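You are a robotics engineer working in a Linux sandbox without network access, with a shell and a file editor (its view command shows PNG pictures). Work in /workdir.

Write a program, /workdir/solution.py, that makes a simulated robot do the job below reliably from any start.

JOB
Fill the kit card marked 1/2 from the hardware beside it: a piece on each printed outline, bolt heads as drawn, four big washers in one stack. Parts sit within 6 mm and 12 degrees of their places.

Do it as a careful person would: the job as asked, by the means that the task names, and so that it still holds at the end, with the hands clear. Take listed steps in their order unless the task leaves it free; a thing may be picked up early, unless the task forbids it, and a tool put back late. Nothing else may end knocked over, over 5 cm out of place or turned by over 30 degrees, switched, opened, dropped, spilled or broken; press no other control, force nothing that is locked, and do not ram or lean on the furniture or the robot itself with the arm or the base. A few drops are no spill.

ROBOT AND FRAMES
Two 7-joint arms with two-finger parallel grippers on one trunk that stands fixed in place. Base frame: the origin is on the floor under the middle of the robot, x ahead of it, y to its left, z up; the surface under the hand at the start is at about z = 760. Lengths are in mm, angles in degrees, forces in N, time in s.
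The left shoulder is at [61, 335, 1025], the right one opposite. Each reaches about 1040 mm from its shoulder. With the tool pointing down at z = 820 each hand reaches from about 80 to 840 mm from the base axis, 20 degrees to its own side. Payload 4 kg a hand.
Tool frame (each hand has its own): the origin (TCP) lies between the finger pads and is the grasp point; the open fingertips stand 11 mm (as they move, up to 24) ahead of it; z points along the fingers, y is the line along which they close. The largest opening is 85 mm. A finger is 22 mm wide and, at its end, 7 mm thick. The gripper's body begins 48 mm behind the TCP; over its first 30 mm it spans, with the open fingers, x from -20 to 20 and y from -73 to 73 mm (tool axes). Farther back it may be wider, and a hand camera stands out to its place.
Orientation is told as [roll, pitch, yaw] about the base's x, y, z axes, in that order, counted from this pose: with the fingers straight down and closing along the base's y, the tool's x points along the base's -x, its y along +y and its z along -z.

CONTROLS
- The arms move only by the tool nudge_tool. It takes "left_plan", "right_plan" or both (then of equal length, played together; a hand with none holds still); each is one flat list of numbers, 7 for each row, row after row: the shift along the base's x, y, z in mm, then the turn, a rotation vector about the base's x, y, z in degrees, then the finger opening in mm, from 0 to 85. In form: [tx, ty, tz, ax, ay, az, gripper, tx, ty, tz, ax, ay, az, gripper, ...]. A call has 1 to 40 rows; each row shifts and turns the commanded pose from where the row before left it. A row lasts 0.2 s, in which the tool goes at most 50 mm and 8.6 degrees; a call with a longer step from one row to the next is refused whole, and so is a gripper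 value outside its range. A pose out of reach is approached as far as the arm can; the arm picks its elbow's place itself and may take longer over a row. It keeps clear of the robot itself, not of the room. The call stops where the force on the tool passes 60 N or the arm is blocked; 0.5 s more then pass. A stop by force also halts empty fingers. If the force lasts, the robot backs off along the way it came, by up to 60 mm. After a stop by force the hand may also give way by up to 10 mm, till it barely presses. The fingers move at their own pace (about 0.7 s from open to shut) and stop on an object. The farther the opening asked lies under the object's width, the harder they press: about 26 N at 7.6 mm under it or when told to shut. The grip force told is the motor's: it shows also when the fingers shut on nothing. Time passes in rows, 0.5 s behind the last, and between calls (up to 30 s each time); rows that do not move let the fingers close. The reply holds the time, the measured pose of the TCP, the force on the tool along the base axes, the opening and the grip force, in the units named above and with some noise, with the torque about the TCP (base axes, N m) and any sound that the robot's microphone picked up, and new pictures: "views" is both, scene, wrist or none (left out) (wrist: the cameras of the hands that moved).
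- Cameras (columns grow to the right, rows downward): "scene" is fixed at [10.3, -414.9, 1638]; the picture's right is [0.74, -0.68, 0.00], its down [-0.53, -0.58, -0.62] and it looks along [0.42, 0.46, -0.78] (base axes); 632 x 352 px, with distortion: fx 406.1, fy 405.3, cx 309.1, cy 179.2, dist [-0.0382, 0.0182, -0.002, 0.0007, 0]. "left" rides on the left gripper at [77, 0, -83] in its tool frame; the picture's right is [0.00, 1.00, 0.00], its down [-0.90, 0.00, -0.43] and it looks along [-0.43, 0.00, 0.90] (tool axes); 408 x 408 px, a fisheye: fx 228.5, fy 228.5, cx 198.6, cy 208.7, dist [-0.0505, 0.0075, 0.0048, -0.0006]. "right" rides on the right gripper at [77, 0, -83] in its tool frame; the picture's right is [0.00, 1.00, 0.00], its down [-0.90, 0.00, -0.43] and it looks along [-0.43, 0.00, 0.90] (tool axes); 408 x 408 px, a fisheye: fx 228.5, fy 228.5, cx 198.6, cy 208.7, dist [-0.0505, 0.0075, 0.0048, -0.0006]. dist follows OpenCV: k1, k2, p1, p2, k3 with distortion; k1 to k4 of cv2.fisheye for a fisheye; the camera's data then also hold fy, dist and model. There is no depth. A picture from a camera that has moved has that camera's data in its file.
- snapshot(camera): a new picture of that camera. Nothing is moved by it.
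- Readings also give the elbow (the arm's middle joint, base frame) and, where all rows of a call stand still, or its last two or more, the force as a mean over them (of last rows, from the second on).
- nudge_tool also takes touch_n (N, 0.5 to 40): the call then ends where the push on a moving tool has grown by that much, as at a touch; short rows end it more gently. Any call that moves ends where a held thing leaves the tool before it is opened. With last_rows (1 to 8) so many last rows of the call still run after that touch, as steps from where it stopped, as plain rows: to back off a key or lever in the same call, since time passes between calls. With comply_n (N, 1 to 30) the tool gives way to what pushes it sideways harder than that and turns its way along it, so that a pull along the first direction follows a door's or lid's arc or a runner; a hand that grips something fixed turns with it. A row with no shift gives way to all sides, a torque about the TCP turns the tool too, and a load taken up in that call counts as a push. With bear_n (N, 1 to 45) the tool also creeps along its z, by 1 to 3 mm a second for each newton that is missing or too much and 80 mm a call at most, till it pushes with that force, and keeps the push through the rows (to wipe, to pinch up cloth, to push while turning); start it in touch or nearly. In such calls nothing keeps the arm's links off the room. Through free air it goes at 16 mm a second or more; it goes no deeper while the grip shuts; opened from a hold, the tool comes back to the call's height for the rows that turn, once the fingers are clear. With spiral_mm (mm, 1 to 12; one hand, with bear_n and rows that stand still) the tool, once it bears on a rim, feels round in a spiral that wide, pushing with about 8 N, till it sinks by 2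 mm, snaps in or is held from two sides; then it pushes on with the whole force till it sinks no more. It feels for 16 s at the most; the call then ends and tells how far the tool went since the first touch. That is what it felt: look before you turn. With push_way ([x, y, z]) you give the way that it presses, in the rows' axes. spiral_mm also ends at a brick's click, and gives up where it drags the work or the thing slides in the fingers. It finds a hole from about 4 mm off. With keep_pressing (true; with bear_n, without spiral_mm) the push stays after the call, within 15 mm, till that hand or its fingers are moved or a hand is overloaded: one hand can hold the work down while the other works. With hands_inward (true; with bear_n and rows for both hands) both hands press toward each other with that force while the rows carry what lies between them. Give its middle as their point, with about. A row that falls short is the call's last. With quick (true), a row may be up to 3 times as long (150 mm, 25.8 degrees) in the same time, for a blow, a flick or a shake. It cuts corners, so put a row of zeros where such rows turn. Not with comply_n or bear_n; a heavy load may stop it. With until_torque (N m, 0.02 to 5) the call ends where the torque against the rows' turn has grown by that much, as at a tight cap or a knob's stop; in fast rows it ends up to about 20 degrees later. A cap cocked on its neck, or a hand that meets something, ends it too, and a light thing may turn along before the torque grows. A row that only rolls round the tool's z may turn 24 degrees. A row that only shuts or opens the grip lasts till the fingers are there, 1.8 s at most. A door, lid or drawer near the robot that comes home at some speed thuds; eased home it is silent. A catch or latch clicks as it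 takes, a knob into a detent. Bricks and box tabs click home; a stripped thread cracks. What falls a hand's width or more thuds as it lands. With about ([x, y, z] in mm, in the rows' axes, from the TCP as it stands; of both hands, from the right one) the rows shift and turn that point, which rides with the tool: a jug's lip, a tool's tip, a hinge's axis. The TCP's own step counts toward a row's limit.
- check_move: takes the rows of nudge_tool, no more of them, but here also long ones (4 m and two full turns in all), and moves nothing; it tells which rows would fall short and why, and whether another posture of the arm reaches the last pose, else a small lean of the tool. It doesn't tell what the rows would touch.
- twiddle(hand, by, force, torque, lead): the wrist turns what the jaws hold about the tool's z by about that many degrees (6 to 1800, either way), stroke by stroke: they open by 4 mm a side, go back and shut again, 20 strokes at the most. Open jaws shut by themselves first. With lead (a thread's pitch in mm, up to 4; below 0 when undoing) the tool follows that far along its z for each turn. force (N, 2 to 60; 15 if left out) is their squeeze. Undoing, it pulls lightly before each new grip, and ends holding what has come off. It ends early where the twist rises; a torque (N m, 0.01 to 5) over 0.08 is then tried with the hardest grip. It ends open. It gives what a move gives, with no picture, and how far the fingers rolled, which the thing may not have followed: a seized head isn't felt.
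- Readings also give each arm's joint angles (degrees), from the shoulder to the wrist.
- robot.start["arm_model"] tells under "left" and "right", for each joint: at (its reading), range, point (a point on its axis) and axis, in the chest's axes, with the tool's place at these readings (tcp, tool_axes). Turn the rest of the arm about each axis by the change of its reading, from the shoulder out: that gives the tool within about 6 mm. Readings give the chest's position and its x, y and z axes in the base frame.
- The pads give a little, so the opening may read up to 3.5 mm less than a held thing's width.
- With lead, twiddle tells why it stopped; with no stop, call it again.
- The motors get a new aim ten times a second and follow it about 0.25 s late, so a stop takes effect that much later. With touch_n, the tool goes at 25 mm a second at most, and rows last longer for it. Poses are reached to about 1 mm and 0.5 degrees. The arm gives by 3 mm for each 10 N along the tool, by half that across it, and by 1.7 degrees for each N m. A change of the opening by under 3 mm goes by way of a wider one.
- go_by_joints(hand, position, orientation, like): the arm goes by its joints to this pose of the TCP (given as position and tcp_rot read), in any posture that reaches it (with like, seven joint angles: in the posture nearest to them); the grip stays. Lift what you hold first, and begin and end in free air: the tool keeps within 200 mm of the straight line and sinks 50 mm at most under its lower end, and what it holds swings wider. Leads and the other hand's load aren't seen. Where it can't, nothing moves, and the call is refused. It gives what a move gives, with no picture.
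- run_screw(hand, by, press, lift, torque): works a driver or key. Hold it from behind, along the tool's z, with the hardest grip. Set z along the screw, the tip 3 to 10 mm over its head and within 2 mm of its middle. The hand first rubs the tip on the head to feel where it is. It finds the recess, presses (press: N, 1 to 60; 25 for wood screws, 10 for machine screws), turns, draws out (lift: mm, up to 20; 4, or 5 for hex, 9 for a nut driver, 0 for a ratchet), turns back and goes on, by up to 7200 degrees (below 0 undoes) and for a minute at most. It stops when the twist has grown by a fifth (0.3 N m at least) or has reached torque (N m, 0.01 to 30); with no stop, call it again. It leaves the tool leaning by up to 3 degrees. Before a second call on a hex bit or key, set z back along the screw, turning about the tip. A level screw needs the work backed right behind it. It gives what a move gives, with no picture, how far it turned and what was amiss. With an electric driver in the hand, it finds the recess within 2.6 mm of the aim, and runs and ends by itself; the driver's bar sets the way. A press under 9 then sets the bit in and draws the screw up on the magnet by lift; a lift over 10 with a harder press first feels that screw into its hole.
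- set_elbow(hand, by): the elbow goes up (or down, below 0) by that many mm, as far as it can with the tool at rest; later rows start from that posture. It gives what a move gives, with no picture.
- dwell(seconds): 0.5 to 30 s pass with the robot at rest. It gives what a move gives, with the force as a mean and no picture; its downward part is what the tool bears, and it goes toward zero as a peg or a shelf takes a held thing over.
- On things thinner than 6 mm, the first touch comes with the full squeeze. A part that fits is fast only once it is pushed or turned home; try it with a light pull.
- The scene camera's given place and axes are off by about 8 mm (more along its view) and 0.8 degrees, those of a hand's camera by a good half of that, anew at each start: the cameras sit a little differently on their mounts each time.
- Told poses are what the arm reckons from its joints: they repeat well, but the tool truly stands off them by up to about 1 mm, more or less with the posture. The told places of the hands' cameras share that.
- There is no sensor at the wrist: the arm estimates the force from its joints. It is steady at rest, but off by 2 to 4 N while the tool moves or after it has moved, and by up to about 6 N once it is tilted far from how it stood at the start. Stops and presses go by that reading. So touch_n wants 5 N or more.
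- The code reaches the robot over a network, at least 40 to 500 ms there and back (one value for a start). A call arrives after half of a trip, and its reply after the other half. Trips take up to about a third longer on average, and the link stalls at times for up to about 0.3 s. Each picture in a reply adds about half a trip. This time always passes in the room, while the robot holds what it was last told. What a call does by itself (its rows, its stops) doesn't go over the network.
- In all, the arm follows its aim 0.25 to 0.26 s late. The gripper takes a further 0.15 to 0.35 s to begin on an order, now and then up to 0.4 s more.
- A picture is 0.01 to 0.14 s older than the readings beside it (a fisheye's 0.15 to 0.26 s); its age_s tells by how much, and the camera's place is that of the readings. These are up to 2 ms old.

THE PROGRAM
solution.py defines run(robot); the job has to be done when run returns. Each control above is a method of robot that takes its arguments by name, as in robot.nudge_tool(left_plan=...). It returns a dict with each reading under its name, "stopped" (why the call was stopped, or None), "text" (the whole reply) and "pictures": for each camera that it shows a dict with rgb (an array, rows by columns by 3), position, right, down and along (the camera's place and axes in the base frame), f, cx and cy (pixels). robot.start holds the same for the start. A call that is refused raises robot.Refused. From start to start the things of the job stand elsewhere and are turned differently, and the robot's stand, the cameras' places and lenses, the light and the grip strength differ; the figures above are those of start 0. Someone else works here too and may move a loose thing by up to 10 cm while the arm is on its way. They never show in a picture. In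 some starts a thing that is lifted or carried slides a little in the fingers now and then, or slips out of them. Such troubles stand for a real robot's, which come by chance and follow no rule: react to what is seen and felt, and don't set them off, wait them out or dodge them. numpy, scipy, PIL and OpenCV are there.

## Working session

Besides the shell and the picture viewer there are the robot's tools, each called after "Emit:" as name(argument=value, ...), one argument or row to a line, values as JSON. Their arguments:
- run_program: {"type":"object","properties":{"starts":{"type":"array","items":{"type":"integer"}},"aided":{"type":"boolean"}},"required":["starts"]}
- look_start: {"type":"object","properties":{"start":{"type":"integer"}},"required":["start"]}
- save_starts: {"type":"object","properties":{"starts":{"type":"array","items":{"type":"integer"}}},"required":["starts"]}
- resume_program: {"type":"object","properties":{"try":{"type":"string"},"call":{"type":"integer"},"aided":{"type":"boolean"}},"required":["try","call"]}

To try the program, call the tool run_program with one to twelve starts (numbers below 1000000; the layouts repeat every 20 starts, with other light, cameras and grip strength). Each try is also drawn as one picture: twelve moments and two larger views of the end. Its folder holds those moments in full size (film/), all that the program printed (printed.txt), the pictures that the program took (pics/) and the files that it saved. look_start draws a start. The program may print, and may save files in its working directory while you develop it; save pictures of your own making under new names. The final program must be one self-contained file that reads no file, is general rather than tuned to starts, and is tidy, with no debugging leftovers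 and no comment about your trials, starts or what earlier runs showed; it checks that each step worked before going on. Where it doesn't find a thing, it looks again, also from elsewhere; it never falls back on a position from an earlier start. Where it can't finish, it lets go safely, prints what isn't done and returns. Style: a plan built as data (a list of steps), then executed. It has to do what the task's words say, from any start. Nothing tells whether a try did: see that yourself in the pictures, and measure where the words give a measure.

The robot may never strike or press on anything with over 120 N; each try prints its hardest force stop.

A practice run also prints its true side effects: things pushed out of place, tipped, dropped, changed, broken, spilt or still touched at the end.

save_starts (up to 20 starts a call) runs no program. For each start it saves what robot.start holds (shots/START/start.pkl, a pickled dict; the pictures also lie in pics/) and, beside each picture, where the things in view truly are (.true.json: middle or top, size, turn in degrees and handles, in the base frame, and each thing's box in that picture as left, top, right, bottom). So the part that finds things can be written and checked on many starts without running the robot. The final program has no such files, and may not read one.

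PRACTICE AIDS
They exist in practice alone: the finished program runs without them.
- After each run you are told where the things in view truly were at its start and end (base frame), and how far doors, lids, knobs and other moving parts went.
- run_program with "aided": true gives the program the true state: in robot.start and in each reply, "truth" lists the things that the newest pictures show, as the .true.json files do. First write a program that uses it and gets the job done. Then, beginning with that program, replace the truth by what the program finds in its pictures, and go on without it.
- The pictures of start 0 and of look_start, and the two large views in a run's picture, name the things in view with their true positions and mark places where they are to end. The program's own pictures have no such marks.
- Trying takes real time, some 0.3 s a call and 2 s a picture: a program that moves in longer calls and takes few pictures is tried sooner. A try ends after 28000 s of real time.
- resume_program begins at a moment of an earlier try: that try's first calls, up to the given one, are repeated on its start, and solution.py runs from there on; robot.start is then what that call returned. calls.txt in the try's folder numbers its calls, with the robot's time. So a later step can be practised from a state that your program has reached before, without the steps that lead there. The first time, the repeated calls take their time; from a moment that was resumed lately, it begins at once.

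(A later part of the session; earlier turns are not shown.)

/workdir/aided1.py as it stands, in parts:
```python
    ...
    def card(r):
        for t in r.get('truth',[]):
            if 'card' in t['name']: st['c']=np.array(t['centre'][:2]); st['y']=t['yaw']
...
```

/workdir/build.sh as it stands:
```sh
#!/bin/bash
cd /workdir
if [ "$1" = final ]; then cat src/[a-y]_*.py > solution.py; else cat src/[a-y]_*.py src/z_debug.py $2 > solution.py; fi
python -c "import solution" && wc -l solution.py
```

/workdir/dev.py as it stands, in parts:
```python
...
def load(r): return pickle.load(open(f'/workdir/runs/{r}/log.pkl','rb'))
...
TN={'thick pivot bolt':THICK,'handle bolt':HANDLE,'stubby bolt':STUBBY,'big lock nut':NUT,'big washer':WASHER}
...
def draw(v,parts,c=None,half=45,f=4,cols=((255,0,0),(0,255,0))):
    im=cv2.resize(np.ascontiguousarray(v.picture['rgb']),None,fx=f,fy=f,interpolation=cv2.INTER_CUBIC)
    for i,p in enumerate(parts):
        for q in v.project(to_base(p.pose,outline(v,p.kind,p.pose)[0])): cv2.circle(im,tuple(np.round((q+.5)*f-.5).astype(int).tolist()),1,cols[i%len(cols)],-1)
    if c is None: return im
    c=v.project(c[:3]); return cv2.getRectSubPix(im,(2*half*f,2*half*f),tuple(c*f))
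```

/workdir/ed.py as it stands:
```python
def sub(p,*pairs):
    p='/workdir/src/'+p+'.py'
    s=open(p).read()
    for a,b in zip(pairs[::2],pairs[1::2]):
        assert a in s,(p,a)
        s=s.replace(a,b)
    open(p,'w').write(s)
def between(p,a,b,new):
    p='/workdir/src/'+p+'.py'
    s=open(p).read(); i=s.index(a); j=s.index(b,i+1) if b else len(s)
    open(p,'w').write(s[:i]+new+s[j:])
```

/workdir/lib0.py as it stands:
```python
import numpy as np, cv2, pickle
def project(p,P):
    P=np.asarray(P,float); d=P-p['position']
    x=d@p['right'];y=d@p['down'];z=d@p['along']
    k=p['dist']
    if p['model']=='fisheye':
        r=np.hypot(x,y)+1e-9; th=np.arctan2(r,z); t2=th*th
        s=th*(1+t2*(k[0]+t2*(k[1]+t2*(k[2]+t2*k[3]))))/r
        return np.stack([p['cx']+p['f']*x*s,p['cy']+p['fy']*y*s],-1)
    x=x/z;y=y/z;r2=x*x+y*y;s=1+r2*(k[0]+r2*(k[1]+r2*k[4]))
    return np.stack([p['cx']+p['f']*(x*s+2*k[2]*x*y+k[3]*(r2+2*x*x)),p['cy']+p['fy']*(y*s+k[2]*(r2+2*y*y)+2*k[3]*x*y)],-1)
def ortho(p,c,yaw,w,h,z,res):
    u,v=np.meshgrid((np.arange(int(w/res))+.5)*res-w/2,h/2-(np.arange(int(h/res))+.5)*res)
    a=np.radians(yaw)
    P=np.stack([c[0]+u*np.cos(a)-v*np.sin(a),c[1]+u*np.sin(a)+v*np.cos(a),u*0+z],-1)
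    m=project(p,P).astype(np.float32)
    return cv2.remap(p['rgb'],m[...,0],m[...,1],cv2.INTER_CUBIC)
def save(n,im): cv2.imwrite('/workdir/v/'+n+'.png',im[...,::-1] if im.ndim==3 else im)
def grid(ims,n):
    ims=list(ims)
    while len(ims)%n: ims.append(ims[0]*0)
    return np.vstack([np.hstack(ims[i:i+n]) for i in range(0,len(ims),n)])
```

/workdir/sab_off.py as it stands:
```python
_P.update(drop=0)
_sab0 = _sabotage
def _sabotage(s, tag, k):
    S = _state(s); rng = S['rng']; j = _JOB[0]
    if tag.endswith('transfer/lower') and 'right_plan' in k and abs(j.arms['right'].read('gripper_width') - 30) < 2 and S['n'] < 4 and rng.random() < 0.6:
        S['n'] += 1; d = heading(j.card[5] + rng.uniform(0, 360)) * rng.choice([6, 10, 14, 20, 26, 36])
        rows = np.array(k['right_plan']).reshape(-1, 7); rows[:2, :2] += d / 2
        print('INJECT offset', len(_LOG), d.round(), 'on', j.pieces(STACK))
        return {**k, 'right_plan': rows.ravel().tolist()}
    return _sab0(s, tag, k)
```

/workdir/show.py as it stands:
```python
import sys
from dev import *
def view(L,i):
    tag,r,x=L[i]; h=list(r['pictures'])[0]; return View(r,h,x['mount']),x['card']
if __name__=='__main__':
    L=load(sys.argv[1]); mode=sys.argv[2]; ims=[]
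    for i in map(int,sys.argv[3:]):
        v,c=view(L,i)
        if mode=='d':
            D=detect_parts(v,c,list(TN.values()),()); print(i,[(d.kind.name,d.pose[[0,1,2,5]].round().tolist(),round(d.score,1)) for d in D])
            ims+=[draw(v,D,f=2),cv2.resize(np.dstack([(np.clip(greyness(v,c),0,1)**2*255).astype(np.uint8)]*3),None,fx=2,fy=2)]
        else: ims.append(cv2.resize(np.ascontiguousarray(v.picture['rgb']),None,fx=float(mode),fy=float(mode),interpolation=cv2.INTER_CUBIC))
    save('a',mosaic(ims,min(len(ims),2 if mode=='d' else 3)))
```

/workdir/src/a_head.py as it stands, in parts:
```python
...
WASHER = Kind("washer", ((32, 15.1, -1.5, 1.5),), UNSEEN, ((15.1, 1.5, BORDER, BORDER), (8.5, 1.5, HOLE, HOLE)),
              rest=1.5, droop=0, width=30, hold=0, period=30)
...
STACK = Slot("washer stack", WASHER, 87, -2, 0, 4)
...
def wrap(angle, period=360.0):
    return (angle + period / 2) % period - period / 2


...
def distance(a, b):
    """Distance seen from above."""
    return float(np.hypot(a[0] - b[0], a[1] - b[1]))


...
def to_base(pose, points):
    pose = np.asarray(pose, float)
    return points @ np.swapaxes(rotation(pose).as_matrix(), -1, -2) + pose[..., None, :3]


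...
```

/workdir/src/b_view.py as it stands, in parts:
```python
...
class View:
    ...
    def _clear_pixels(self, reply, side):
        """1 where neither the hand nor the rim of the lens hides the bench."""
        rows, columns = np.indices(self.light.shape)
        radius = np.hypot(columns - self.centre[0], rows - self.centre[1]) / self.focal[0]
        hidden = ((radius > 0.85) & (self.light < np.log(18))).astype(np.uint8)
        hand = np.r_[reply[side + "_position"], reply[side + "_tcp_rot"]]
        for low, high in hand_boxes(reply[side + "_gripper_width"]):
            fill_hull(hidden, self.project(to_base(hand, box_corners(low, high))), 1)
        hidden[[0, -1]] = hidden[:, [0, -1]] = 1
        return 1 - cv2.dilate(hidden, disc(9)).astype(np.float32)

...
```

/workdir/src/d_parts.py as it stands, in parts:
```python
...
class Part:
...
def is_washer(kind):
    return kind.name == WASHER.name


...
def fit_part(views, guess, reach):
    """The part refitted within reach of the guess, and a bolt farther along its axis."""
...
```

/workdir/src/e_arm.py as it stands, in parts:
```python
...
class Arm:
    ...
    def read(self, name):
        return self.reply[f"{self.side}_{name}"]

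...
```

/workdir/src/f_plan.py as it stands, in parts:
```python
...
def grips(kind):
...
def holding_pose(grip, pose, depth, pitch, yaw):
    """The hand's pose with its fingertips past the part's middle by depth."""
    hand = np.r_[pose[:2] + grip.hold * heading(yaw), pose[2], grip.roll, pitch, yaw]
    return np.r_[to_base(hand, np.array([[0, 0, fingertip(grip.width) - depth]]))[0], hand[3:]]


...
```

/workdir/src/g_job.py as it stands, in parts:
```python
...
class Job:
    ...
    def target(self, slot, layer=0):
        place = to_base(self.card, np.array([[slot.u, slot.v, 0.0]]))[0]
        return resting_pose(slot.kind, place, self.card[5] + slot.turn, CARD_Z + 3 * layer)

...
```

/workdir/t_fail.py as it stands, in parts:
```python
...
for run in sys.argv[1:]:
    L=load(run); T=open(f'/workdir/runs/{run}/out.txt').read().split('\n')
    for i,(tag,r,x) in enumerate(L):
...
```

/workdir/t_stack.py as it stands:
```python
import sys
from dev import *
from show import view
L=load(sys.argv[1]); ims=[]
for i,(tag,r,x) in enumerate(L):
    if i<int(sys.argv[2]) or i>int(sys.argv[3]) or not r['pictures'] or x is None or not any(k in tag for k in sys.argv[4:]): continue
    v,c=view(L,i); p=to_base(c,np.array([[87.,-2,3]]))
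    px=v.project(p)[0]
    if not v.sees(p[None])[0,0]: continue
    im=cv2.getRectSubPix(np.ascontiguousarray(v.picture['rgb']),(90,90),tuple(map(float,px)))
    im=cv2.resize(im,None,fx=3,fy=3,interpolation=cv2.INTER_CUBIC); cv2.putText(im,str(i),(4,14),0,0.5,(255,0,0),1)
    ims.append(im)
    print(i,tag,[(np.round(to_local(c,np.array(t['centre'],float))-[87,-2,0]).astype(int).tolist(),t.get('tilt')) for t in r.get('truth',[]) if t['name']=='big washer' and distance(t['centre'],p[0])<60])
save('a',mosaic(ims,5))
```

Emit:
run_program(
  starts=[50,53,61,52],
  aided=true,
)

```text
start 50: the program ran to its end; ended at 759 s after 292 calls; force stops 0; side effects: none; picture: runs/023_start50/film.png
truly, at the start (base frame, mm): pivot hardware card middle [506.0, 4.0, 761.0], turned -96.0 degrees; thick pivot bolt middle [485.0, 175.0, 770.0], turned 3.0 degrees; thick pivot bolt middle [544.0, 292.0, 770.0], turned -89.0 degrees; handle bolt middle [443.0, 229.0, 768.0], turned 175.0 degrees; stubby bolt middle [432.0, -173.0, 768.0], turned -4.0 degrees; stubby bolt middle [416.0, -243.0, 768.0], turned 3.0 degrees; stubby bolt middle [479.0, -312.0, 768.0], turned 24.0 degrees; stubby bolt middle [498.0, -197.0, 768.0], turned 1.0 degrees; big lock nut middle [499.0, -436.0, 768.0], turned -34.0 degrees; big lock nut middle [498.0, -259.0, 768.0], turned -125.0 degrees; big washer middle [598.0, -202.0, 781.0], turned -85.0 degrees; big washer middle [603.0, -252.0, 781.0], turned -85.0 degrees; big washer middle [607.0, -301.0, 781.0], turned -85.0 degrees; big washer middle [612.0, -351.0, 781.0], turned -85.0 degrees; washer strip middle [605.0, -277.0, 770.0], turned -85.0 degrees; battery fan vanes middle [789.0, 292.0, 1025.0],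 turned to 0.0 degrees (shut 0.0, open 180.0)
truly, at the end (base frame, mm): pivot hardware card middle [506.0, 4.0, 761.0], turned -96.0 degrees; thick pivot bolt middle [574.0, 23.0, 773.0], turned -95.0 degrees; thick pivot bolt middle [537.0, 25.0, 773.0], turned -96.0 degrees; handle bolt middle [504.0, 55.0, 770.0], turned -96.0 degrees; stubby bolt middle [462.0, 101.0, 770.0], turned -6.0 degrees; stubby bolt middle [455.0, 44.0, 770.0], turned -6.0 degrees; stubby bolt middle [451.0, 15.0, 770.0], turned -6.0 degrees; stubby bolt middle [458.0, 72.0, 770.0], turned -6.0 degrees; big lock nut middle [435.0, -77.0, 771.0], turned -35.0 degrees; big lock nut middle [440.0, -34.0, 771.0], turned -96.0 degrees; big washer middle [496.0, -83.0, 764.0], turned -136.0 degrees; big washer middle [496.0, -82.0, 767.0], turned -94.0 degrees; big washer middle [496.0, -82.0, 773.0], turned -96.0 degrees; washer strip middle [605.0, -277.0, 770.0], turned -85.0 degrees; battery fan vanes middle [789.0, 292.0, 1025.0], turned to 0.0 degrees (shut 0.0, open 180.0); battery fan middle [762.0, 324.0, 959.0], turned 40.0 degrees
truly, parts that move: battery fan vanes turns from 0 (shut) to 180 (open) degrees: 0 at the start, 0 to 0 on the way, 0 at the end; battery fan speed dial turns from 0 (shut) to 120 (open) degrees: 0 at the start, 0 to 0 on the way, 0 at the end
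INJECT offset 104 [-6. -2.] on 0
washer stack: the part is not on its outline; looking again
INJECT offset 130 [ 31. -18.] on 0
washer stack: the part is not on its outline; looking again
INJECT offset 156 [  2. -10.] on 0
washer stack: the part is not on its outline; looking again
INJECT offset 182 [13.  4.] on 0
washer stack: the part is not on its outline; looking again
The card is filled.
calls 293 pics 113

start 53: the program ran to its end; ended at 560 s after 218 calls; force stops 0; side effects: none; picture: runs/023_start53/film.png
truly, at the start (base frame, mm): pivot hardware card middle [397.0, 53.0, 761.0], turned -83.0 degrees; thick pivot bolt middle [385.0, 225.0, 770.0], turned 3.0 degrees; thick pivot bolt middle [380.0, 285.0, 770.0], turned -2.0 degrees; handle bolt middle [339.0, 373.0, 768.0], turned 109.0 degrees; stubby bolt middle [320.0, -126.0, 768.0], turned -8.0 degrees; stubby bolt middle [365.0, -196.0, 768.0], turned 11.0 degrees; stubby bolt middle [323.0, -279.0, 768.0], turned -3.0 degrees; stubby bolt middle [396.0, -138.0, 768.0], turned 32.0 degrees; big lock nut middle [411.0, -344.0, 768.0], turned 117.0 degrees; big lock nut middle [332.0, -354.0, 768.0], turned 49.0 degrees; big washer middle [473.0, -127.0, 781.0], turned -88.0 degrees; big washer middle [475.0, -177.0, 781.0], turned -88.0 degrees; big washer middle [476.0, -227.0, 781.0], turned -88.0 degrees; big washer middle [477.0, -277.0, 781.0], turned -88.0 degrees; washer strip middle [475.0, -202.0, 770.0], turned -88.0 degrees; small washer middle [565.0, 54.0, 765.0], turned 145.0 degrees
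truly, at the end (base frame, mm): pivot hardware card middle [397.0, 53.0, 761.0], turned -83.0 degrees; thick pivot bolt middle [457.0, 85.0, 773.0], turned -83.0 degrees; thick pivot bolt middle [421.0, 80.0, 773.0], turned -82.0 degrees; handle bolt middle [383.0, 103.0, 770.0], turned -82.0 degrees; stubby bolt middle [335.0, 108.0, 770.0], turned 7.0 degrees; stubby bolt middle [339.0, 79.0, 770.0], turned 7.0 degrees; stubby bolt middle [342.0, 51.0, 770.0], turned 7.0 degrees; stubby bolt middle [332.0, 138.0, 770.0], turned 8.0 degrees; big lock nut middle [342.0, 1.0, 771.0], turned 98.0 degrees; big lock nut middle [347.0, -41.0, 771.0], turned 37.0 degrees; big washer middle [407.0, -34.0, 764.0], turned -83.0 degrees; big washer middle [406.0, -35.0, 767.0], turned -83.0 degrees; big washer middle [406.0, -35.0, 770.0], turned -82.0 degrees; big washer middle [406.0, -35.0, 773.0], turned -77.0 degrees; washer strip middle [475.0, -202.0, 770.0], turned -88.0 degrees; battery fan vanes middle [689.0, 342.0, 1025.0], turned to 0.0 degrees (shut 0.0, open 180.0)
truly, parts that move: battery fan vanes turns from 0 (shut) to 180 (open) degrees: 0 at the start, 0 to 0 on the way, 0 at the end
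INJECT offset 120 [-6.  2.] on 1
INJECT offset 133 [-20.  30.] on 2
washer stack: the part is not on its outline; looking again
INJECT offset 172 [-4. -9.] on 3
The card is filled.
calls 219 pics 81

start 61: the program ran to its end; ended at 810 s after 312 calls; force stops 0; side effects: none; picture: runs/023_start61/film.png
truly, at the start (base frame, mm): pivot hardware card middle [427.0, -96.0, 761.0], turned 98.0 degrees; thick pivot bolt middle [435.0, 75.0, 770.0], turned 3.0 degrees; thick pivot bolt middle [399.0, 173.0, 770.0], turned 19.0 degrees; handle bolt middle [382.0, 296.0, 768.0], turned 171.0 degrees; stubby bolt middle [355.0, -287.0, 768.0], turned -11.0 degrees; stubby bolt middle [365.0, -339.0, 768.0], turned 17.0 degrees; stubby bolt middle [368.0, -392.0, 768.0], turned 16.0 degrees; stubby bolt middle [454.0, -327.0, 768.0], turned 13.0 degrees; big lock nut middle [484.0, -459.0, 768.0], turned -91.0 degrees; big lock nut middle [426.0, -379.0, 768.0], turned 19.0 degrees; big washer middle [545.0, -316.0, 781.0], turned -89.0 degrees; big washer middle [546.0, -366.0, 781.0], turned -89.0 degrees; big washer middle [547.0, -416.0, 781.0], turned -89.0 degrees; big washer middle [548.0, -466.0, 781.0], turned -89.0 degrees; battery fan vanes middle [739.0, 192.0, 1025.0], turned to 0.0 degrees (shut 0.0, open 180.0); reject bin middle [690.0, 25.0, 805.0], turned 90.0 degrees
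truly, at the end (base frame, mm): pivot hardware card middle [427.0, -96.0, 761.0], turned 98.0 degrees; thick pivot bolt middle [403.0, -123.0, 773.0], turned 99.0 degrees; thick pivot bolt middle [367.0, -129.0, 773.0], turned 98.0 degrees; handle bolt middle [441.0, -145.0, 770.0], turned 96.0 degrees; stubby bolt middle [482.0, -94.0, 770.0], turned -172.0 degrees; stubby bolt middle [491.0, -151.0, 770.0], turned -172.0 degrees; stubby bolt middle [492.0, -181.0, 770.0], turned -172.0 degrees; stubby bolt middle [485.0, -123.0, 770.0], turned -172.0 degrees; big lock nut middle [483.0, -45.0, 771.0], turned -82.0 degrees; big lock nut middle [477.0, -3.0, 771.0], turned 38.0 degrees; big washer middle [417.0, -10.0, 764.0], turned -44.0 degrees; big washer middle [416.0, -10.0, 767.0], turned -82.0 degrees; big washer middle [416.0, -10.0, 770.0], turned -82.0 degrees; big washer middle [416.0, -10.0, 773.0], turned -82.0 degrees; washer strip middle [546.0, -391.0, 770.0], turned -89.0 degrees; battery fan vanes middle [739.0, 192.0, 1025.0], turned to 0.0 degrees (shut 0.0, open 180.0)
truly, parts that move: battery fan vanes turns from 0 (shut) to 180 (open) degrees: 0 at the start, 0 to 0 on the way, 0 at the end
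INJECT offset 94 [-12. -23.] on 0
washer stack: the part is not on its outline; looking again
INJECT offset 120 [ 15. -33.] on 0
washer stack: the part is not on its outline; looking again
INJECT offset 146 [ 18. -19.] on 0
washer stack: the part is not on its outline; looking again
INJECT offset 172 [-30. -19.] on 0
washer stack: the part is not on its outline; looking again
The card is filled.
calls 313 pics 119

start 52: the program ran to its end; ended at 790 s after 271 calls; force stops 0; side effects: none; picture: runs/023_start52/film.png
truly, at the start (base frame, mm): pivot hardware card middle [354.0, 84.0, 761.0], turned -94.0 degrees; thick pivot bolt middle [335.0, 275.0, 770.0], turned 3.0 degrees; thick pivot bolt middle [330.0, 335.0, 770.0], turned -2.0 degrees; handle bolt middle [346.0, 438.0, 768.0], turned 24.0 degrees; stubby bolt middle [242.0, -74.0, 768.0], turned -8.0 degrees; stubby bolt middle [279.0, -122.0, 768.0], turned 23.0 degrees; stubby bolt middle [319.0, -185.0, 768.0], turned -25.0 degrees; stubby bolt middle [347.0, -80.0, 768.0], turned 46.0 degrees; big lock nut middle [403.0, -270.0, 768.0], turned 18.0 degrees; big lock nut middle [389.0, -142.0, 768.0], turned 15.0 degrees; big washer middle [459.0, -110.0, 781.0], turned -87.0 degrees; big washer middle [462.0, -160.0, 781.0], turned -87.0 degrees; big washer middle [464.0, -210.0, 781.0], turned -87.0 degrees; big washer middle [467.0, -260.0, 781.0], turned -87.0 degrees; battery fan vanes middle [638.0, 392.0, 1025.0], turned to 0.0 degrees (shut 0.0, open 180.0); battery fan middle [612.0, 424.0, 959.0], turned 40.0 degrees
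truly, at the end (base frame, mm): pivot hardware card middle [354.0, 84.0, 761.0], turned -94.0 degrees; thick pivot bolt middle [419.0, 101.0, 773.0], turned -94.0 degrees; thick pivot bolt middle [383.0, 106.0, 773.0], turned -94.0 degrees; handle bolt middle [348.0, 135.0, 770.0], turned -94.0 degrees; stubby bolt middle [304.0, 149.0, 770.0], turned -4.0 degrees; stubby bolt middle [302.0, 121.0, 770.0], turned -3.0 degrees; stubby bolt middle [302.0, 93.0, 770.0], turned -4.0 degrees; stubby bolt middle [307.0, 180.0, 770.0], turned -4.0 degrees; big lock nut middle [287.0, 3.0, 771.0], turned 26.0 degrees; big lock nut middle [289.0, 45.0, 771.0], turned 26.0 degrees; big washer middle [355.0, -4.0, 764.0], turned -120.0 degrees; big washer middle [344.0, -2.0, 767.0], turned -97.0 degrees; big washer middle [346.0, -3.0, 773.0], turned -107.0 degrees; battery fan vanes middle [638.0, 392.0, 1025.0], turned to 0.0 degrees (shut 0.0, open 180.0); washer strip middle [463.0, -185.0, 770.0], turned -87.0 degrees; battery fan middle [612.0, 424.0, 959.0], turned 40.0 degrees
truly, parts that move: battery fan vanes turns from 0 (shut) to 180 (open) degrees: 0 at the start, 0 to 0 on the way, 0 at the end
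INJECT offset 114 [ 14. -22.] on 0
INJECT offset 127 [-10. -34.] on 1
washer stack: the part is not on its outline; looking again
washer stack: the fingers are 0 mm apart where 30 mm were due; looking again
INJECT offset 183 [-6.  0.] on 1
INJECT offset 196 [  3. -14.] on 2
washer stack: the part is not on its outline; looking again
The card is filled.
calls 272 pics 102
```

```bash
cd /workdir && python ev.py 023 | grep -v "untwists" | cut -c1-330; python t_stack.py 023_start52 110 280 count_stack transfer/look_down; grep -E "askew" runs/023_start52/out.txt
```

```text
023_start50 True th 3.3/1 th 0.4/0 ha 0.8/0 st 1.1/0 st 1.6/0 st 1.1/0 st 2.0/0 lo 1.7/0 lo 3.0/1 wa 1.3 wa 1.1 wa 1.1 wa 1.1 []
    probes [790.0, 790.0, 787.0, 787.0, 790.2, 790.0, 790.0, 790.0, 790.0, 792.8, 795.8, 798.7, 798.6]
023_start52 False th 2.6/0 th 1.6/0 ha 1.6/0 st 0.7/0 st 2.7/0 st 1.8/1 st 1.6/0 lo 0.5/0 lo 0.9/0 wa 9.2 BAD(z-1,t0) wa 2.0 wa 1.0 wa 0.4 []
    probes [789.3, 786.3, 786.4, 786.6, 789.6, 792.4, 795.5, 795.3, 795.4, 798.2, 798.4]
023_start53 True th 0.6/0 th 1.9/1 ha 0.4/1 st 0.7/1 st 2.0/0 st 2.2/0 st 1.5/0 lo 2.2/1 lo 2.4/0 wa 1.4 wa 1.5 wa 1.5 wa 1.5 []
    probes [789.7, 792.6, 792.7, 792.7, 795.5, 798.3, 798.5]
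023_start61 True th 1.1/0 th 1.6/1 ha 1.1/-2 st 1.5/0 st 1.8/0 st 0.4/0 st 0.8/0 lo 0.6/0 lo 0.5/0 wa 0.5 wa 1.0 wa 1.0 wa 1.0 [(172, 'improve/transfer/lower', 'stopped in row 11 (right hand): the force on the tool change')]
    probes [786.5, 786.5, 786.3, 786.3, 786.4, 786.4, 786.4, 786.4, 789.4, 792.3, 795.2, 798.0, 798.4]
117 count_stack/look_down_on/look [([20, 14, 1], 0)]
121 transfer/look_down_on/look [([20, 14, 1], 0)]
130 count_stack/look_down_on/look [([35, -8, 1], 8)]
135 count_stack/look_down_on/look [([35, -8, 1], 8)]
147 transfer/look_down_on/look [([35, -8, 1], 8)]
153 count_stack/look_down_on/look [([43, -6, 0], 5)]
164 transfer/look_down_on/look [([44, -6, 0], 5)]
173 count_stack/look_down_on/look [([-3, 0, 1], 0)]
186 count_stack/look_down_on/look [([-3, 0, 1], 0), ([-1, -7, 4], 0)]
199 count_stack/look_down_on/look [([-3, 0, 1], 0), ([0, -7, 4], 0), ([13, 4, 6], 18)]
204 count_stack/look_down_on/look [([-2, 0, 1], 0), ([1, -7, 4], 0), ([13, 4, 6], 18)]
216 transfer/look_down_on/look [([-3, 0, 1], 0), ([0, -6, 4], 0), ([13, 5, 6], 17)]
225 count_stack/look_down_on/look [([-3, 0, 1], 0), ([0, -6, 4], 0), ([-2, -2, 7], 0)]
238 count_stack/look_down_on/look [([-3, 0, 1], 0), ([1, -7, 4], 0), ([-1, -2, 7], 0), ([-1, 0, 10], 0)]
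266 count_stack/look_down_on/look [([0, 9, 1], 0), ([-2, -2, 4], 0), ([-1, -1, 7], 0), ([-1, 0, 10], 0)]
     askew_washer washer[358.7, -25.3, 764.5, 266.0]:2.33 0.1s
     askew_washer None 0.1s
     askew_washer None 0.1s
     askew_washer None 0.1s
     askew_washer None 0.1s
     askew_washer None 0.1s
     askew_washer washer[350.7, -16.2, 770.5, 266.0]:1.74 0.1s
     askew_washer washer[350.6, -15.7, 770.5, 266.0]:1.53 0.1s
     askew_washer None 0.1s
     askew_washer None 0.1s
     askew_washer None 0.1s
```

View /workdir/v/a.png

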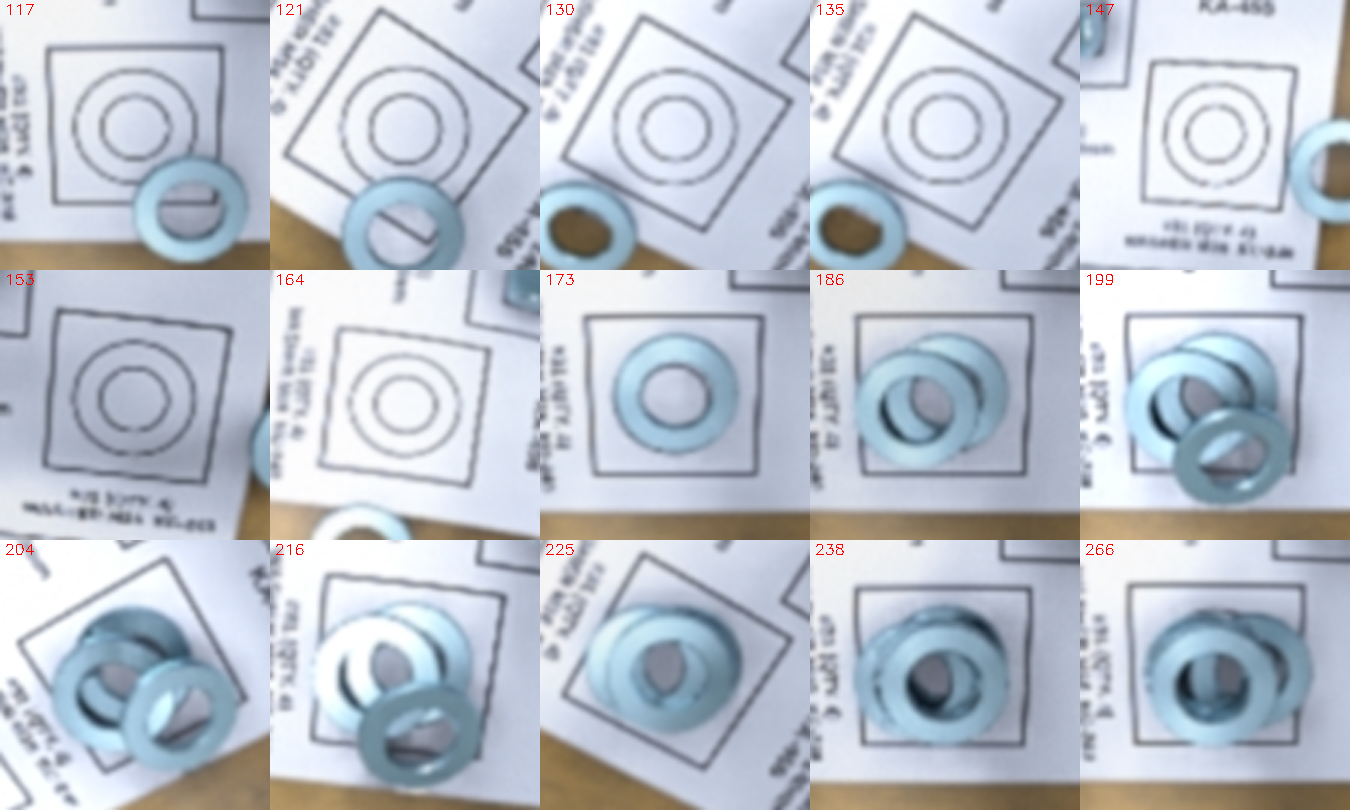

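```bash
cd /workdir && cat > /tmp/e.py <<'E'
from ed import sub, between
sub('f_plan','''PITCHES = (''','''SCRAPE = 2.3  # at a flat washer, the fingertips are aimed this far into the ground to slide along it
PITCHES = (''',
'''-2.3 if is_washer(kind) else 1.2  # at a flat washer, the fingertips press on the ground''','''-SCRAPE if is_washer(kind) else 1.2''')
sub('g_job','''            hand = holding_pose(grips(WASHER)[0], self.target(STACK), 0.8, 0, yaw + wrap(self.card[5] - yaw, 90))
''','''            square = yaw + wrap(self.card[5] - yaw, 90)
            hand = holding_pose(grips(WASHER)[0], self.target(STACK), WASHER.rest + SCRAPE, 0, square)
''',
'''One that lies too far
        askew for a pinch to centre it counts as loose; the lowest is hardly caught by a pinch."""''',
'''One that is seen to
        lie too far askew to build on counts as loose."""''')
E
PYTHONPATH=. python /tmp/e.py && sed -i "s/and rng.random() < 0.6:/and rng.random() < (0.7 if j.pieces(STACK) else 0.15):/" sab_off.py && ./build.sh dev "sabotage.py sab_off.py"
```

```text
1448 solution.py
```

Emit:
run_program(
  starts=[52,54,55,56],
  aided=true,
)

```text
start 52: the program ran to its end; ended at 2250 s after 690 calls; force stops 0; side effects: none; picture: runs/024_start52/film.png
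truly, at the start (base frame, mm): pivot hardware card middle [354.0, 84.0, 761.0], turned -94.0 degrees; thick pivot bolt middle [335.0, 275.0, 770.0], turned 3.0 degrees; thick pivot bolt middle [330.0, 335.0, 770.0], turned -2.0 degrees; handle bolt middle [346.0, 438.0, 768.0], turned 24.0 degrees; stubby bolt middle [242.0, -74.0, 768.0], turned -8.0 degrees; stubby bolt middle [279.0, -122.0, 768.0], turned 23.0 degrees; stubby bolt middle [319.0, -185.0, 768.0], turned -25.0 degrees; stubby bolt middle [347.0, -80.0, 768.0], turned 46.0 degrees; big lock nut middle [403.0, -270.0, 768.0], turned 18.0 degrees; big lock nut middle [389.0, -142.0, 768.0], turned 15.0 degrees; big washer middle [459.0, -110.0, 781.0], turned -87.0 degrees; big washer middle [462.0, -160.0, 781.0], turned -87.0 degrees; big washer middle [464.0, -210.0, 781.0], turned -87.0 degrees; big washer middle [467.0, -260.0, 781.0], turned -87.0 degrees; battery fan vanes middle [638.0, 392.0, 1025.0], turned to 0.0 degrees (shut 0.0, open 180.0); battery fan middle [612.0, 424.0, 959.0], turned 40.0 degrees
truly, at the end (base frame, mm): pivot hardware card middle [354.0, 84.0, 761.0], turned -94.0 degrees; thick pivot bolt middle [417.0, 102.0, 773.0], turned -94.0 degrees; thick pivot bolt middle [383.0, 105.0, 773.0], turned -93.0 degrees; handle bolt middle [349.0, 135.0, 770.0], turned -94.0 degrees; stubby bolt middle [304.0, 149.0, 770.0], turned -3.0 degrees; stubby bolt middle [303.0, 122.0, 770.0], turned -3.0 degrees; stubby bolt middle [301.0, 92.0, 770.0], turned -5.0 degrees; stubby bolt middle [307.0, 179.0, 770.0], turned -4.0 degrees; big lock nut middle [287.0, 4.0, 771.0], turned 26.0 degrees; big lock nut middle [290.0, 45.0, 771.0], turned 25.0 degrees; big washer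 middle [347.0, -4.0, 764.0], turned -76.0 degrees; big washer middle [347.0, -4.0, 770.0], turned -105.0 degrees; big washer middle [347.0, -4.0, 773.0], turned 107.0 degrees; big washer middle [347.0, -4.0, 767.0], turned -69.0 degrees; battery fan vanes middle [638.0, 392.0, 1025.0], turned to 0.0 degrees (shut 0.0, open 180.0); washer strip middle [463.0, -185.0, 770.0], turned -87.0 degrees
truly, parts that move: battery fan vanes turns from 0 (shut) to 180 (open) degrees: 0 at the start, 0 to 0 on the way, 0 at the end
INJECT offset 127 [ 7. 12.] on 1
washer stack: the part is not on its outline; looking again
washer stack: the washer is no longer where it was seen; looking again
INJECT offset 165 [-0. 14.] on 2
washer stack: the part is not on its outline; looking again
washer stack: the washer is no longer where it was seen; looking again
INJECT offset 203 [32. 16.] on 3
washer stack: the part is not on its outline; looking again
washer stack: the washer is no longer where it was seen; looking again
washer stack: the fingers are 0 mm apart where 30 mm were due; looking again
washer stack: the fingers are 7 mm apart where 30 mm were due; looking again
INJECT offset 292 [ 5. 13.] on 0
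washer stack: the part is not on its outline; looking again
washer stack: the fingers are 0 mm apart where 30 mm were due; looking again
washer stack: the washer is no longer where it was seen; looking again
washer stack: the washer is no longer where it was seen; looking again
washer stack: the washer is no longer where it was seen; looking again
washer stack: the washer is no longer where it was seen; looking again
washer stack: the washer is no longer where it was seen; looking again
washer stack: the washer is no longer where it was seen; looking again
washer stack: the washer is no longer where it was seen; looking again
washer stack: the washer is no longer where it was seen; looking again
washer stack: the washer is no longer where it was seen; looking again
washer stack: the washer is no longer where it was seen; looking again
washer stack: the washer is no longer where it was seen; looking again
washer stack: the washer is no longer where it was seen; looking again
washer stack: the washer is no longer where it was seen; looking again
washer stack: the washer is no longer where it was seen; looking again
washer stack: the washer is no longer where it was seen; looking again
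washer stack: the washer is no longer where it was seen; looking again
washer stack: the washer is no longer where it was seen; looking again
The card is filled.
calls 691 pics 382

start 54: the program ran to its end; ended at 3297 s after 1050 calls; force stops 0; side effects: none; picture: runs/024_start54/film.png
truly, at the start (base frame, mm): pivot hardware card middle [443.0, -46.0, 761.0], turned -98.0 degrees; thick pivot bolt middle [435.0, 125.0, 770.0], turned 3.0 degrees; thick pivot bolt middle [502.0, 249.0, 770.0], turned 96.0 degrees; handle bolt middle [392.0, 280.0, 768.0], turned -162.0 degrees; stubby bolt middle [370.0, -229.0, 768.0], turned -3.0 degrees; stubby bolt middle [367.0, -294.0, 768.0], turned 9.0 degrees; stubby bolt middle [448.0, -298.0, 768.0], turned -21.0 degrees; stubby bolt middle [458.0, -225.0, 768.0], turned 29.0 degrees; big lock nut middle [406.0, -443.0, 768.0], turned -111.0 degrees; big lock nut middle [411.0, -387.0, 768.0], turned -68.0 degrees; big washer middle [564.0, -234.0, 781.0], turned -99.0 degrees; big washer middle [556.0, -283.0, 781.0], turned -99.0 degrees; big washer middle [548.0, -332.0, 781.0], turned -99.0 degrees; big washer middle [540.0, -382.0, 781.0], turned -99.0 degrees; washer strip middle [552.0, -308.0, 770.0], turned -99.0 degrees; small washer middle [615.0, -46.0, 765.0], turned 145.0 degrees
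truly, at the end (base frame, mm): pivot hardware card middle [443.0, -46.0, 761.0], turned -98.0 degrees; thick pivot bolt middle [511.0, -32.0, 773.0], turned -98.0 degrees; thick pivot bolt middle [474.0, -27.0, 773.0], turned -98.0 degrees; handle bolt middle [443.0, 4.0, 770.0], turned -98.0 degrees; stubby bolt middle [398.0, 25.0, 770.0], turned -8.0 degrees; stubby bolt middle [390.0, -33.0, 770.0], turned -9.0 degrees; stubby bolt middle [394.0, -4.0, 770.0], turned -8.0 degrees; stubby bolt middle [402.0, 54.0, 770.0], turned -8.0 degrees; big lock nut middle [370.0, -122.0, 771.0], turned -98.0 degrees; big lock nut middle [375.0, -79.0, 771.0], turned -99.0 degrees; big washer middle [426.0, -135.0, 764.0], turned -99.0 degrees; big washer middle [417.0, -108.0, 766.0], turned -96.0 degrees; big washer middle [548.0, -332.0, 781.0], turned -99.0 degrees; big washer middle [540.0, -382.0, 781.0], turned -99.0 degrees; washer strip middle [552.0, -308.0, 770.0], turned -99.0 degrees; battery fan vanes middle [739.0, 242.0, 1025.0], turned to 0.0 degrees (shut 0.0, open 180.0)
truly, parts that move: battery fan vanes turns from 0 (shut) to 180 (open) degrees: 0 at the start, 0 to 0 on the way, 0 at the end; battery fan speed dial turns from 0 (shut) to 120 (open) degrees: 0 at the start, 0 to 0 on the way, 0 at the end
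no longer where it was seen; looking again
washer stack: the washer is no longer where it was seen; looking again
washer stack: the washer is no longer where it was seen; looking again
washer stack: the washer is no longer where it was seen; looking again
washer stack: the washer is no longer where it was seen; looking again
washer stack: the washer is no longer where it was seen; looking again
washer stack: the washer is no longer where it was seen; looking again
washer stack: the washer is no longer where it was seen; looking again
washer stack: the washer is no longer where it was seen; looking again
washer stack: the washer is no longer where it was seen; looking again
washer stack: the washer is no longer where it was seen; looking again
washer stack: the washer is no longer where it was seen; looking again
washer stack: the washer is no longer where it was seen; looking again
washer stack: the washer is no longer where it was seen; looking again
washer stack: the washer is no longer where it was seen; looking again
washer stack: the washer is no longer where it was seen; looking again
washer stack: the washer is no longer where it was seen; looking again
washer stack: the washer is no longer where it was seen; looking again
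washer stack: the washer is no longer where it was seen; looking again
washer stack: the washer is no longer where it was seen; looking again
washer stack: the washer is no longer where it was seen; looking again
washer stack: the washer is no longer where it was seen; looking again
washer stack: the washer is no longer where it was seen; looking again
washer stack: the washer is no longer where it was seen; looking again
washer stack: the washer is no longer where it was seen; looking again
washer stack: the washer is no longer where it was seen; looking again
washer stack: the washer is no longer where it was seen; looking again
washer stack: the washer is no longer where it was seen; looking again
washer stack: the washer is no longer where it was seen; looking again
washer stack: the washer is no longer where it was seen; looking again
washer stack: the washer is no longer where it was seen; looking again
washer stack: the washer is no longer where it was seen; looking again
washer stack: the washer is no longer where it was seen; looking again
washer stack: the washer is no longer where it was seen; looking again
washer stack: the washer is no longer where it was seen; looking again
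Not done: washer stack
calls 1051 pics 748

start 55: the program ran to its end; ended at 1026 s after 319 calls; force stops 0; side effects: none; picture: runs/024_start55/film.png
truly, at the start (base frame, mm): pivot hardware card middle [445.0, -90.0, 761.0], turned -86.0 degrees; thick pivot bolt middle [444.0, 70.0, 770.0], turned 21.0 degrees; thick pivot bolt middle [430.0, 135.0, 770.0], turned -2.0 degrees; handle bolt middle [454.0, 242.0, 768.0], turned 144.0 degrees; stubby bolt middle [381.0, -286.0, 768.0], turned 4.0 degrees; stubby bolt middle [414.0, -346.0, 768.0], turned -6.0 degrees; stubby bolt middle [383.0, -395.0, 768.0], turned -2.0 degrees; stubby bolt middle [454.0, -268.0, 768.0], turned 22.0 degrees; big lock nut middle [459.0, -435.0, 768.0], turned -129.0 degrees; big lock nut middle [325.0, -359.0, 768.0], turned 115.0 degrees; big washer middle [542.0, -275.0, 781.0], turned -85.0 degrees; big washer middle [546.0, -325.0, 781.0], turned -85.0 degrees; big washer middle [550.0, -375.0, 781.0], turned -85.0 degrees; big washer middle [554.0, -425.0, 781.0], turned -85.0 degrees; thin long bolt middle [701.0, -590.0, 780.0], turned -42.0 degrees; thin long bolt middle [743.0, -571.0, 815.0], turned 109.0 degrees
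truly, at the end (base frame, mm): pivot hardware card middle [445.0, -89.0, 761.0], turned -86.0 degrees; thick pivot bolt middle [509.0, -62.0, 773.0], turned -86.0 degrees; thick pivot bolt middle [474.0, -63.0, 773.0], turned -84.0 degrees; handle bolt middle [434.0, -41.0, 770.0], turned -86.0 degrees; stubby bolt middle [386.0, -30.0, 770.0], turned 4.0 degrees; stubby bolt middle [388.0, -60.0, 770.0], turned 4.0 degrees; stubby bolt middle [391.0, -88.0, 770.0], turned 4.0 degrees; stubby bolt middle [385.0, -1.0, 770.0], turned 5.0 degrees; big lock nut middle [389.0, -179.0, 771.0], turned -147.0 degrees; big lock nut middle [387.0, -138.0, 771.0], turned 94.0 degrees; big washer middle [451.0, -177.0, 764.0], turned -86.0 degrees; big washer middle [455.0, -156.0, 766.0], turned -81.0 degrees; big washer middle [452.0, -139.0, 767.0], turned -86.0 degrees; big washer middle [449.0, -178.0, 770.0], turned -84.0 degrees; washer strip middle [548.0, -350.0, 770.0], turned -85.0 degrees; battery fan vanes middle [739.0, 192.0, 1025.0], turned to 0.0 degrees (shut 0.0, open 180.0)
truly, parts that move: battery fan vanes turns from 0 (shut) to 180 (open) degrees: 0 at the start, 0 to 0 on the way, 0 at the end; battery fan speed dial turns from 0 (shut) to 120 (open) degrees: 0 at the start, 0 to 0 on the way, 0 at the end
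INJECT offset 109 [-36.  -5.] on 1
washer stack: the part is not on its outline; looking again
INJECT offset 136 [ 6. 19.] on 1
INJECT offset 149 [ 3. 36.] on 2
washer stack: the part is not on its outline; looking again
washer stack: the washer is no longer where it was seen; looking again
washer stack: the washer is no longer where it was seen; looking again
Not done: washer stack
calls 320 pics 177

start 56: the program ran to its end; ended at 855 s after 301 calls; force stops 0; side effects: none; picture: runs/024_start56/film.png
truly, at the start (base frame, mm): pivot hardware card middle [452.0, -63.0, 761.0], turned -90.0 degrees; thick pivot bolt middle [406.0, 120.0, 770.0], turned -5.0 degrees; thick pivot bolt middle [430.0, 185.0, 770.0], turned -2.0 degrees; handle bolt middle [473.0, 345.0, 768.0], turned -31.0 degrees; stubby bolt middle [342.0, -222.0, 768.0], turned -11.0 degrees; stubby bolt middle [349.0, -276.0, 768.0], turned 17.0 degrees; stubby bolt middle [457.0, -298.0, 768.0], turned -30.0 degrees; stubby bolt middle [415.0, -223.0, 768.0], turned 17.0 degrees; big lock nut middle [415.0, -445.0, 768.0], turned 59.0 degrees; big lock nut middle [384.0, -381.0, 768.0], turned -164.0 degrees; big washer middle [542.0, -274.0, 781.0], turned -94.0 degrees; big washer middle [538.0, -323.0, 781.0], turned -94.0 degrees; big washer middle [534.0, -373.0, 781.0], turned -94.0 degrees; big washer middle [530.0, -423.0, 781.0], turned -94.0 degrees; washer strip middle [536.0, -348.0, 770.0], turned -94.0 degrees; thin long bolt middle [701.0, -540.0, 780.0], turned -42.0 degrees
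truly, at the end (base frame, mm): pivot hardware card middle [452.0, -63.0, 761.0], turned -90.0 degrees; thick pivot bolt middle [517.0, -38.0, 773.0], turned -90.0 degrees; thick pivot bolt middle [481.0, -39.0, 773.0], turned -90.0 degrees; handle bolt middle [445.0, -10.0, 770.0], turned -90.0 degrees; stubby bolt middle [400.0, 31.0, 770.0], turned -1.0 degrees; stubby bolt middle [398.0, -28.0, 770.0], turned -1.0 degrees; stubby bolt middle [397.0, 2.0, 770.0], turned -1.0 degrees; stubby bolt middle [397.0, -56.0, 770.0], turned 0.0 degrees; big lock nut middle [389.0, -149.0, 771.0], turned 90.0 degrees; big lock nut middle [390.0, -105.0, 771.0], turned -151.0 degrees; big washer middle [450.0, -149.0, 764.0], turned -93.0 degrees; big washer middle [449.0, -149.0, 767.0], turned -69.0 degrees; big washer middle [450.0, -150.0, 770.0], turned -113.0 degrees; big washer middle [450.0, -149.0, 773.0], turned -105.0 degrees; washer strip middle [536.0, -348.0, 770.0], turned -94.0 degrees; battery fan vanes middle [739.0, 242.0, 1025.0], turned to 0.0 degrees (shut 0.0, open 180.0)
truly, parts that move: battery fan vanes turns from 0 (shut) to 180 (open) degrees: 0 at the start, 0 to 0 on the way, 0 at the end
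stubby bolt 1: the stubby bolt is no longer where it was seen; looking again
INJECT offset 127 [10.  2.] on 1
washer stack: the part is not on its outline; looking again
INJECT offset 153 [ -3. -14.] on 1
washer stack: the part is not on its outline; looking again
INJECT offset 178 [4. 5.] on 1
washer stack: the part is not on its outline; looking again
INJECT offset 217 [-14.   2.] on 2
washer stack: the part is not on its outline; looking again
The card is filled.
calls 302 pics 122
```

```bash
cd /workdir && python ev.py 024 | grep -v "untwists" | cut -c1-400
```

```text
024_start52 False th 2.2/0 th 1.8/1 ha 0.7/0 st 1.6/0 st 2.7/1 st 0.8/1 st 1.8/-1 lo 1.0/-1 lo 0.9/0 wa 1.7 wa 1.7 wa 1.7 wa 1.7 BAD(z-1,t180) [(237, 'transfer/take/lower', 'stopped in row 11 (right hand): the force on the tool change'), (269, 'transfer/take/lower', 'stopped in row 11 (right hand): the force on the tool change'), (271, 'fill/withdraw/lower', 'stopped in row 4 (right hand): the for
    probes [789.7, 792.4, 792.4, 792.3, 795.4, 795.4, 795.2, 795.3, 795.4, 795.5, 791.9, 789.6, 789.4, 789.5, 789.4, 789.6, 789.5, 792.5, 795.6, 1030.1, 1030.1, 1030.1, 1030.1, 1030.1, 1030.1, 1030.1, 1030.1, 1030.1, 1030.1, 1030.1, 1030.1, 1030.1, 1030.1, 1030.1, 1030.1, 798.5, 798.3]
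024_start54 False th 2.5/0 th 1.3/0 ha 1.8/0 st 0.6/0 st 0.4/0 st 0.4/0 st 0.6/-1 lo 1.1/-1 lo 0.5/0 wa 4.3 wa 26.7 BAD(z-2,t6) wa 232.9 BAD(z10,t0) wa 273.7 BAD(z8,t0) []
    probes [789.4, 789.5, 789.0, 789.3, 789.2, 789.2, 789.2, 789.2, 789.3, 789.6, 789.3, 789.4, 789.2, 789.3, 789.2, 789.4, 789.4, 789.2, 1030.2, 1030.2, 1030.3, 1030.2, 1030.2, 1030.3, 1030.2, 1030.2, 1030.2, 1030.1, 1030.2, 789.3, 789.4, 789.3, 789.2, 789.2, 789.4, 789.4, 789.2, 789.3, 789.3, 789.4, 789.4, 789.3, 789.5, 789.2, 789.2, 1030.2, 1030.1, 1030.1, 1030.1, 1030.1, 1030.1, 789.3, 789.2, 
024_start55 False th 3.1/0 th 1.7/2 ha 2.4/0 st 1.1/1 st 1.3/0 st 2.3/0 st 1.3/0 lo 2.0/0 lo 0.9/-1 wa 2.2 wa 20.8 BAD(z-2,t8) wa 37.0 BAD(z-4,t10) wa 2.1 BAD(z-4,t10) [(149, 'improve/transfer/lower', 'stopped in row 10 (right hand): the force on the tool change')]
    probes [789.6, 789.3, 789.6, 792.1, 792.5, 792.5, 795.4, 795.2, 795.3]
024_start56 True th 2.2/0 th 0.0/0 ha 2.2/0 st 2.2/-1 st 1.4/-1 st 0.0/-1 st 1.4/0 lo 1.0/-1 lo 1.4/0 wa 1.0 wa 1.4 wa 0.0 wa 1.0 []
    probes [789.5, 792.5, 792.2, 792.4, 792.5, 792.4, 792.4, 792.3, 795.3, 792.4, 795.2, 798.4, 798.2]
```

```bash
cd /workdir && cat > t_conf.py <<'E'
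import sys,re
from dev import *
from show import view
ims=[]
for run in sys.argv[1:]:
    L=load(run); O=open(f'runs/{run}/out.txt').read().split('\n'); last=None; n=0
    for a,l in enumerate(O):
        if re.match(r'\d+ transfer/look_down_on/look',l) and 'confirm_part None' in O[a+1]:
            i=int(l.split()[0]); v,c=view(L,i); r=L[i][1]; h=list(r['pictures'])[0]
            hand=np.r_[r[h+'_position'],r[h+'_tcp_rot']]; p=to_base(hand,np.array([[-22. if hand[2]<840 else -55,0,0]]))[0]; p[2]=765
            if last is not None and distance(last,hand)<4 and abs(wrap(last[5]-hand[5]))<5 or n>=7: continue
            last=hand; n+=1
            f=fit_part([v],Part(WASHER,np.r_[p,0,0,0]),7)
            im=draw(v,[f],p,45,3); cv2.putText(im,f'{run[-2:]} {i} {f.score:.2f}',(4,14),0,0.5,(255,0,0),1); ims.append(im)
            print(run,i,h,[(t['name'][-6:],np.round(np.array(t['centre'])-p).astype(int).tolist(),t.get('tilt')) for t in r['truth'] if t['name'] in TN and distance(t['centre'],p)<45])
save('a',mosaic(ims,5))
E
python t_conf.py 024_start52 024_start54 024_start55 024_start56; python - <<'E'
from dev import *
L=load('024_start56'); last=None
for i,(tag,r,_) in enumerate(L[:75]):
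    S=sorted(tuple(t['centre'][:2])+(t['yaw'],) for t in r.get('truth',[]) if t['name']=='stubby bolt')
    if len(S)==4 and S!=last: print(i,tag,S); last=S
E
```

```text
024_start52 147 right [('washer', [-8, -11, -1], 0), ('washer', [0, 3, 1], 9)]
024_start52 223 right [('washer', [-7, -15, -1], 0), ('washer', [1, 0, 1], 9), ('washer', [-5, 2, 5], 9), ('washer', [27, 2, 2], 10)]
024_start52 342 right [('washer', [0, -12, -1], 0), ('washer', [0, 1, 2], 12), ('washer', [29, 16, -1], 0)]
024_start52 395 left [('washer', [1, 2, -1], 180)]
024_start52 535 left [('washer', [0, 0, -1], 180)]
024_start52 548 left [('washer', [0, 1, -1], 180)]
024_start54 163 right [('washer', [10, -25, -1], 0), ('washer', [-1, 0, 1], 7)]
024_start54 374 left [('washer', [11, -25, -1], 0), ('washer', [0, 1, 1], 6)]
024_start54 477 left [('washer', [10, -26, -1], 0), ('washer', [0, 0, 1], 6)]
024_start54 491 left [('washer', [10, -26, -1], 0), ('washer', [0, 0, 1], 6)]
024_start54 529 right [('washer', [10, -25, -1], 0), ('washer', [0, 0, 1], 6)]
024_start54 542 right [('washer', [10, -26, -1], 0), ('washer', [0, 0, 1], 6)]
024_start54 757 left [('washer', [9, -26, -1], 0), ('washer', [-1, 0, 1], 6)]
024_start55 183 right [('washer', [-1, -30, -1], 0), ('washer', [3, -9, 1], 8), ('washer', [0, 7, 2], 10), ('washer', [-3, -31, 5], 10)]
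024_start55 297 right []
024_start56 58 left []
0 start [(342.0, -222.0, -11.0), (349.0, -276.0, 17.0), (415.0, -223.0, 17.0), (457.0, -298.0, -30.0)]
51 transfer/take/set_fingers [(342.0, -222.0, -11.0), (349.0, -276.0, 17.0), (414.0, -222.0, 17.0), (457.0, -298.0, -30.0)]
52 improve/transfer/rise [(342.0, -222.0, -11.0), (349.0, -276.0, 17.0), (415.0, -222.0, 17.0), (457.0, -298.0, -30.0)]
53 improve/transfer/look [(342.0, -222.0, -11.0), (349.0, -276.0, 17.0), (397.0, -56.0, 0.0), (457.0, -298.0, -30.0)]
54 improve/transfer/lower [(342.0, -222.0, -11.0), (349.0, -276.0, 17.0), (396.0, -56.0, -1.0), (457.0, -298.0, -30.0)]
55 transfer/let_go/set_fingers [(342.0, -222.0, -11.0), (349.0, -276.0, 17.0), (397.0, -57.0, 0.0), (457.0, -298.0, -30.0)]
```

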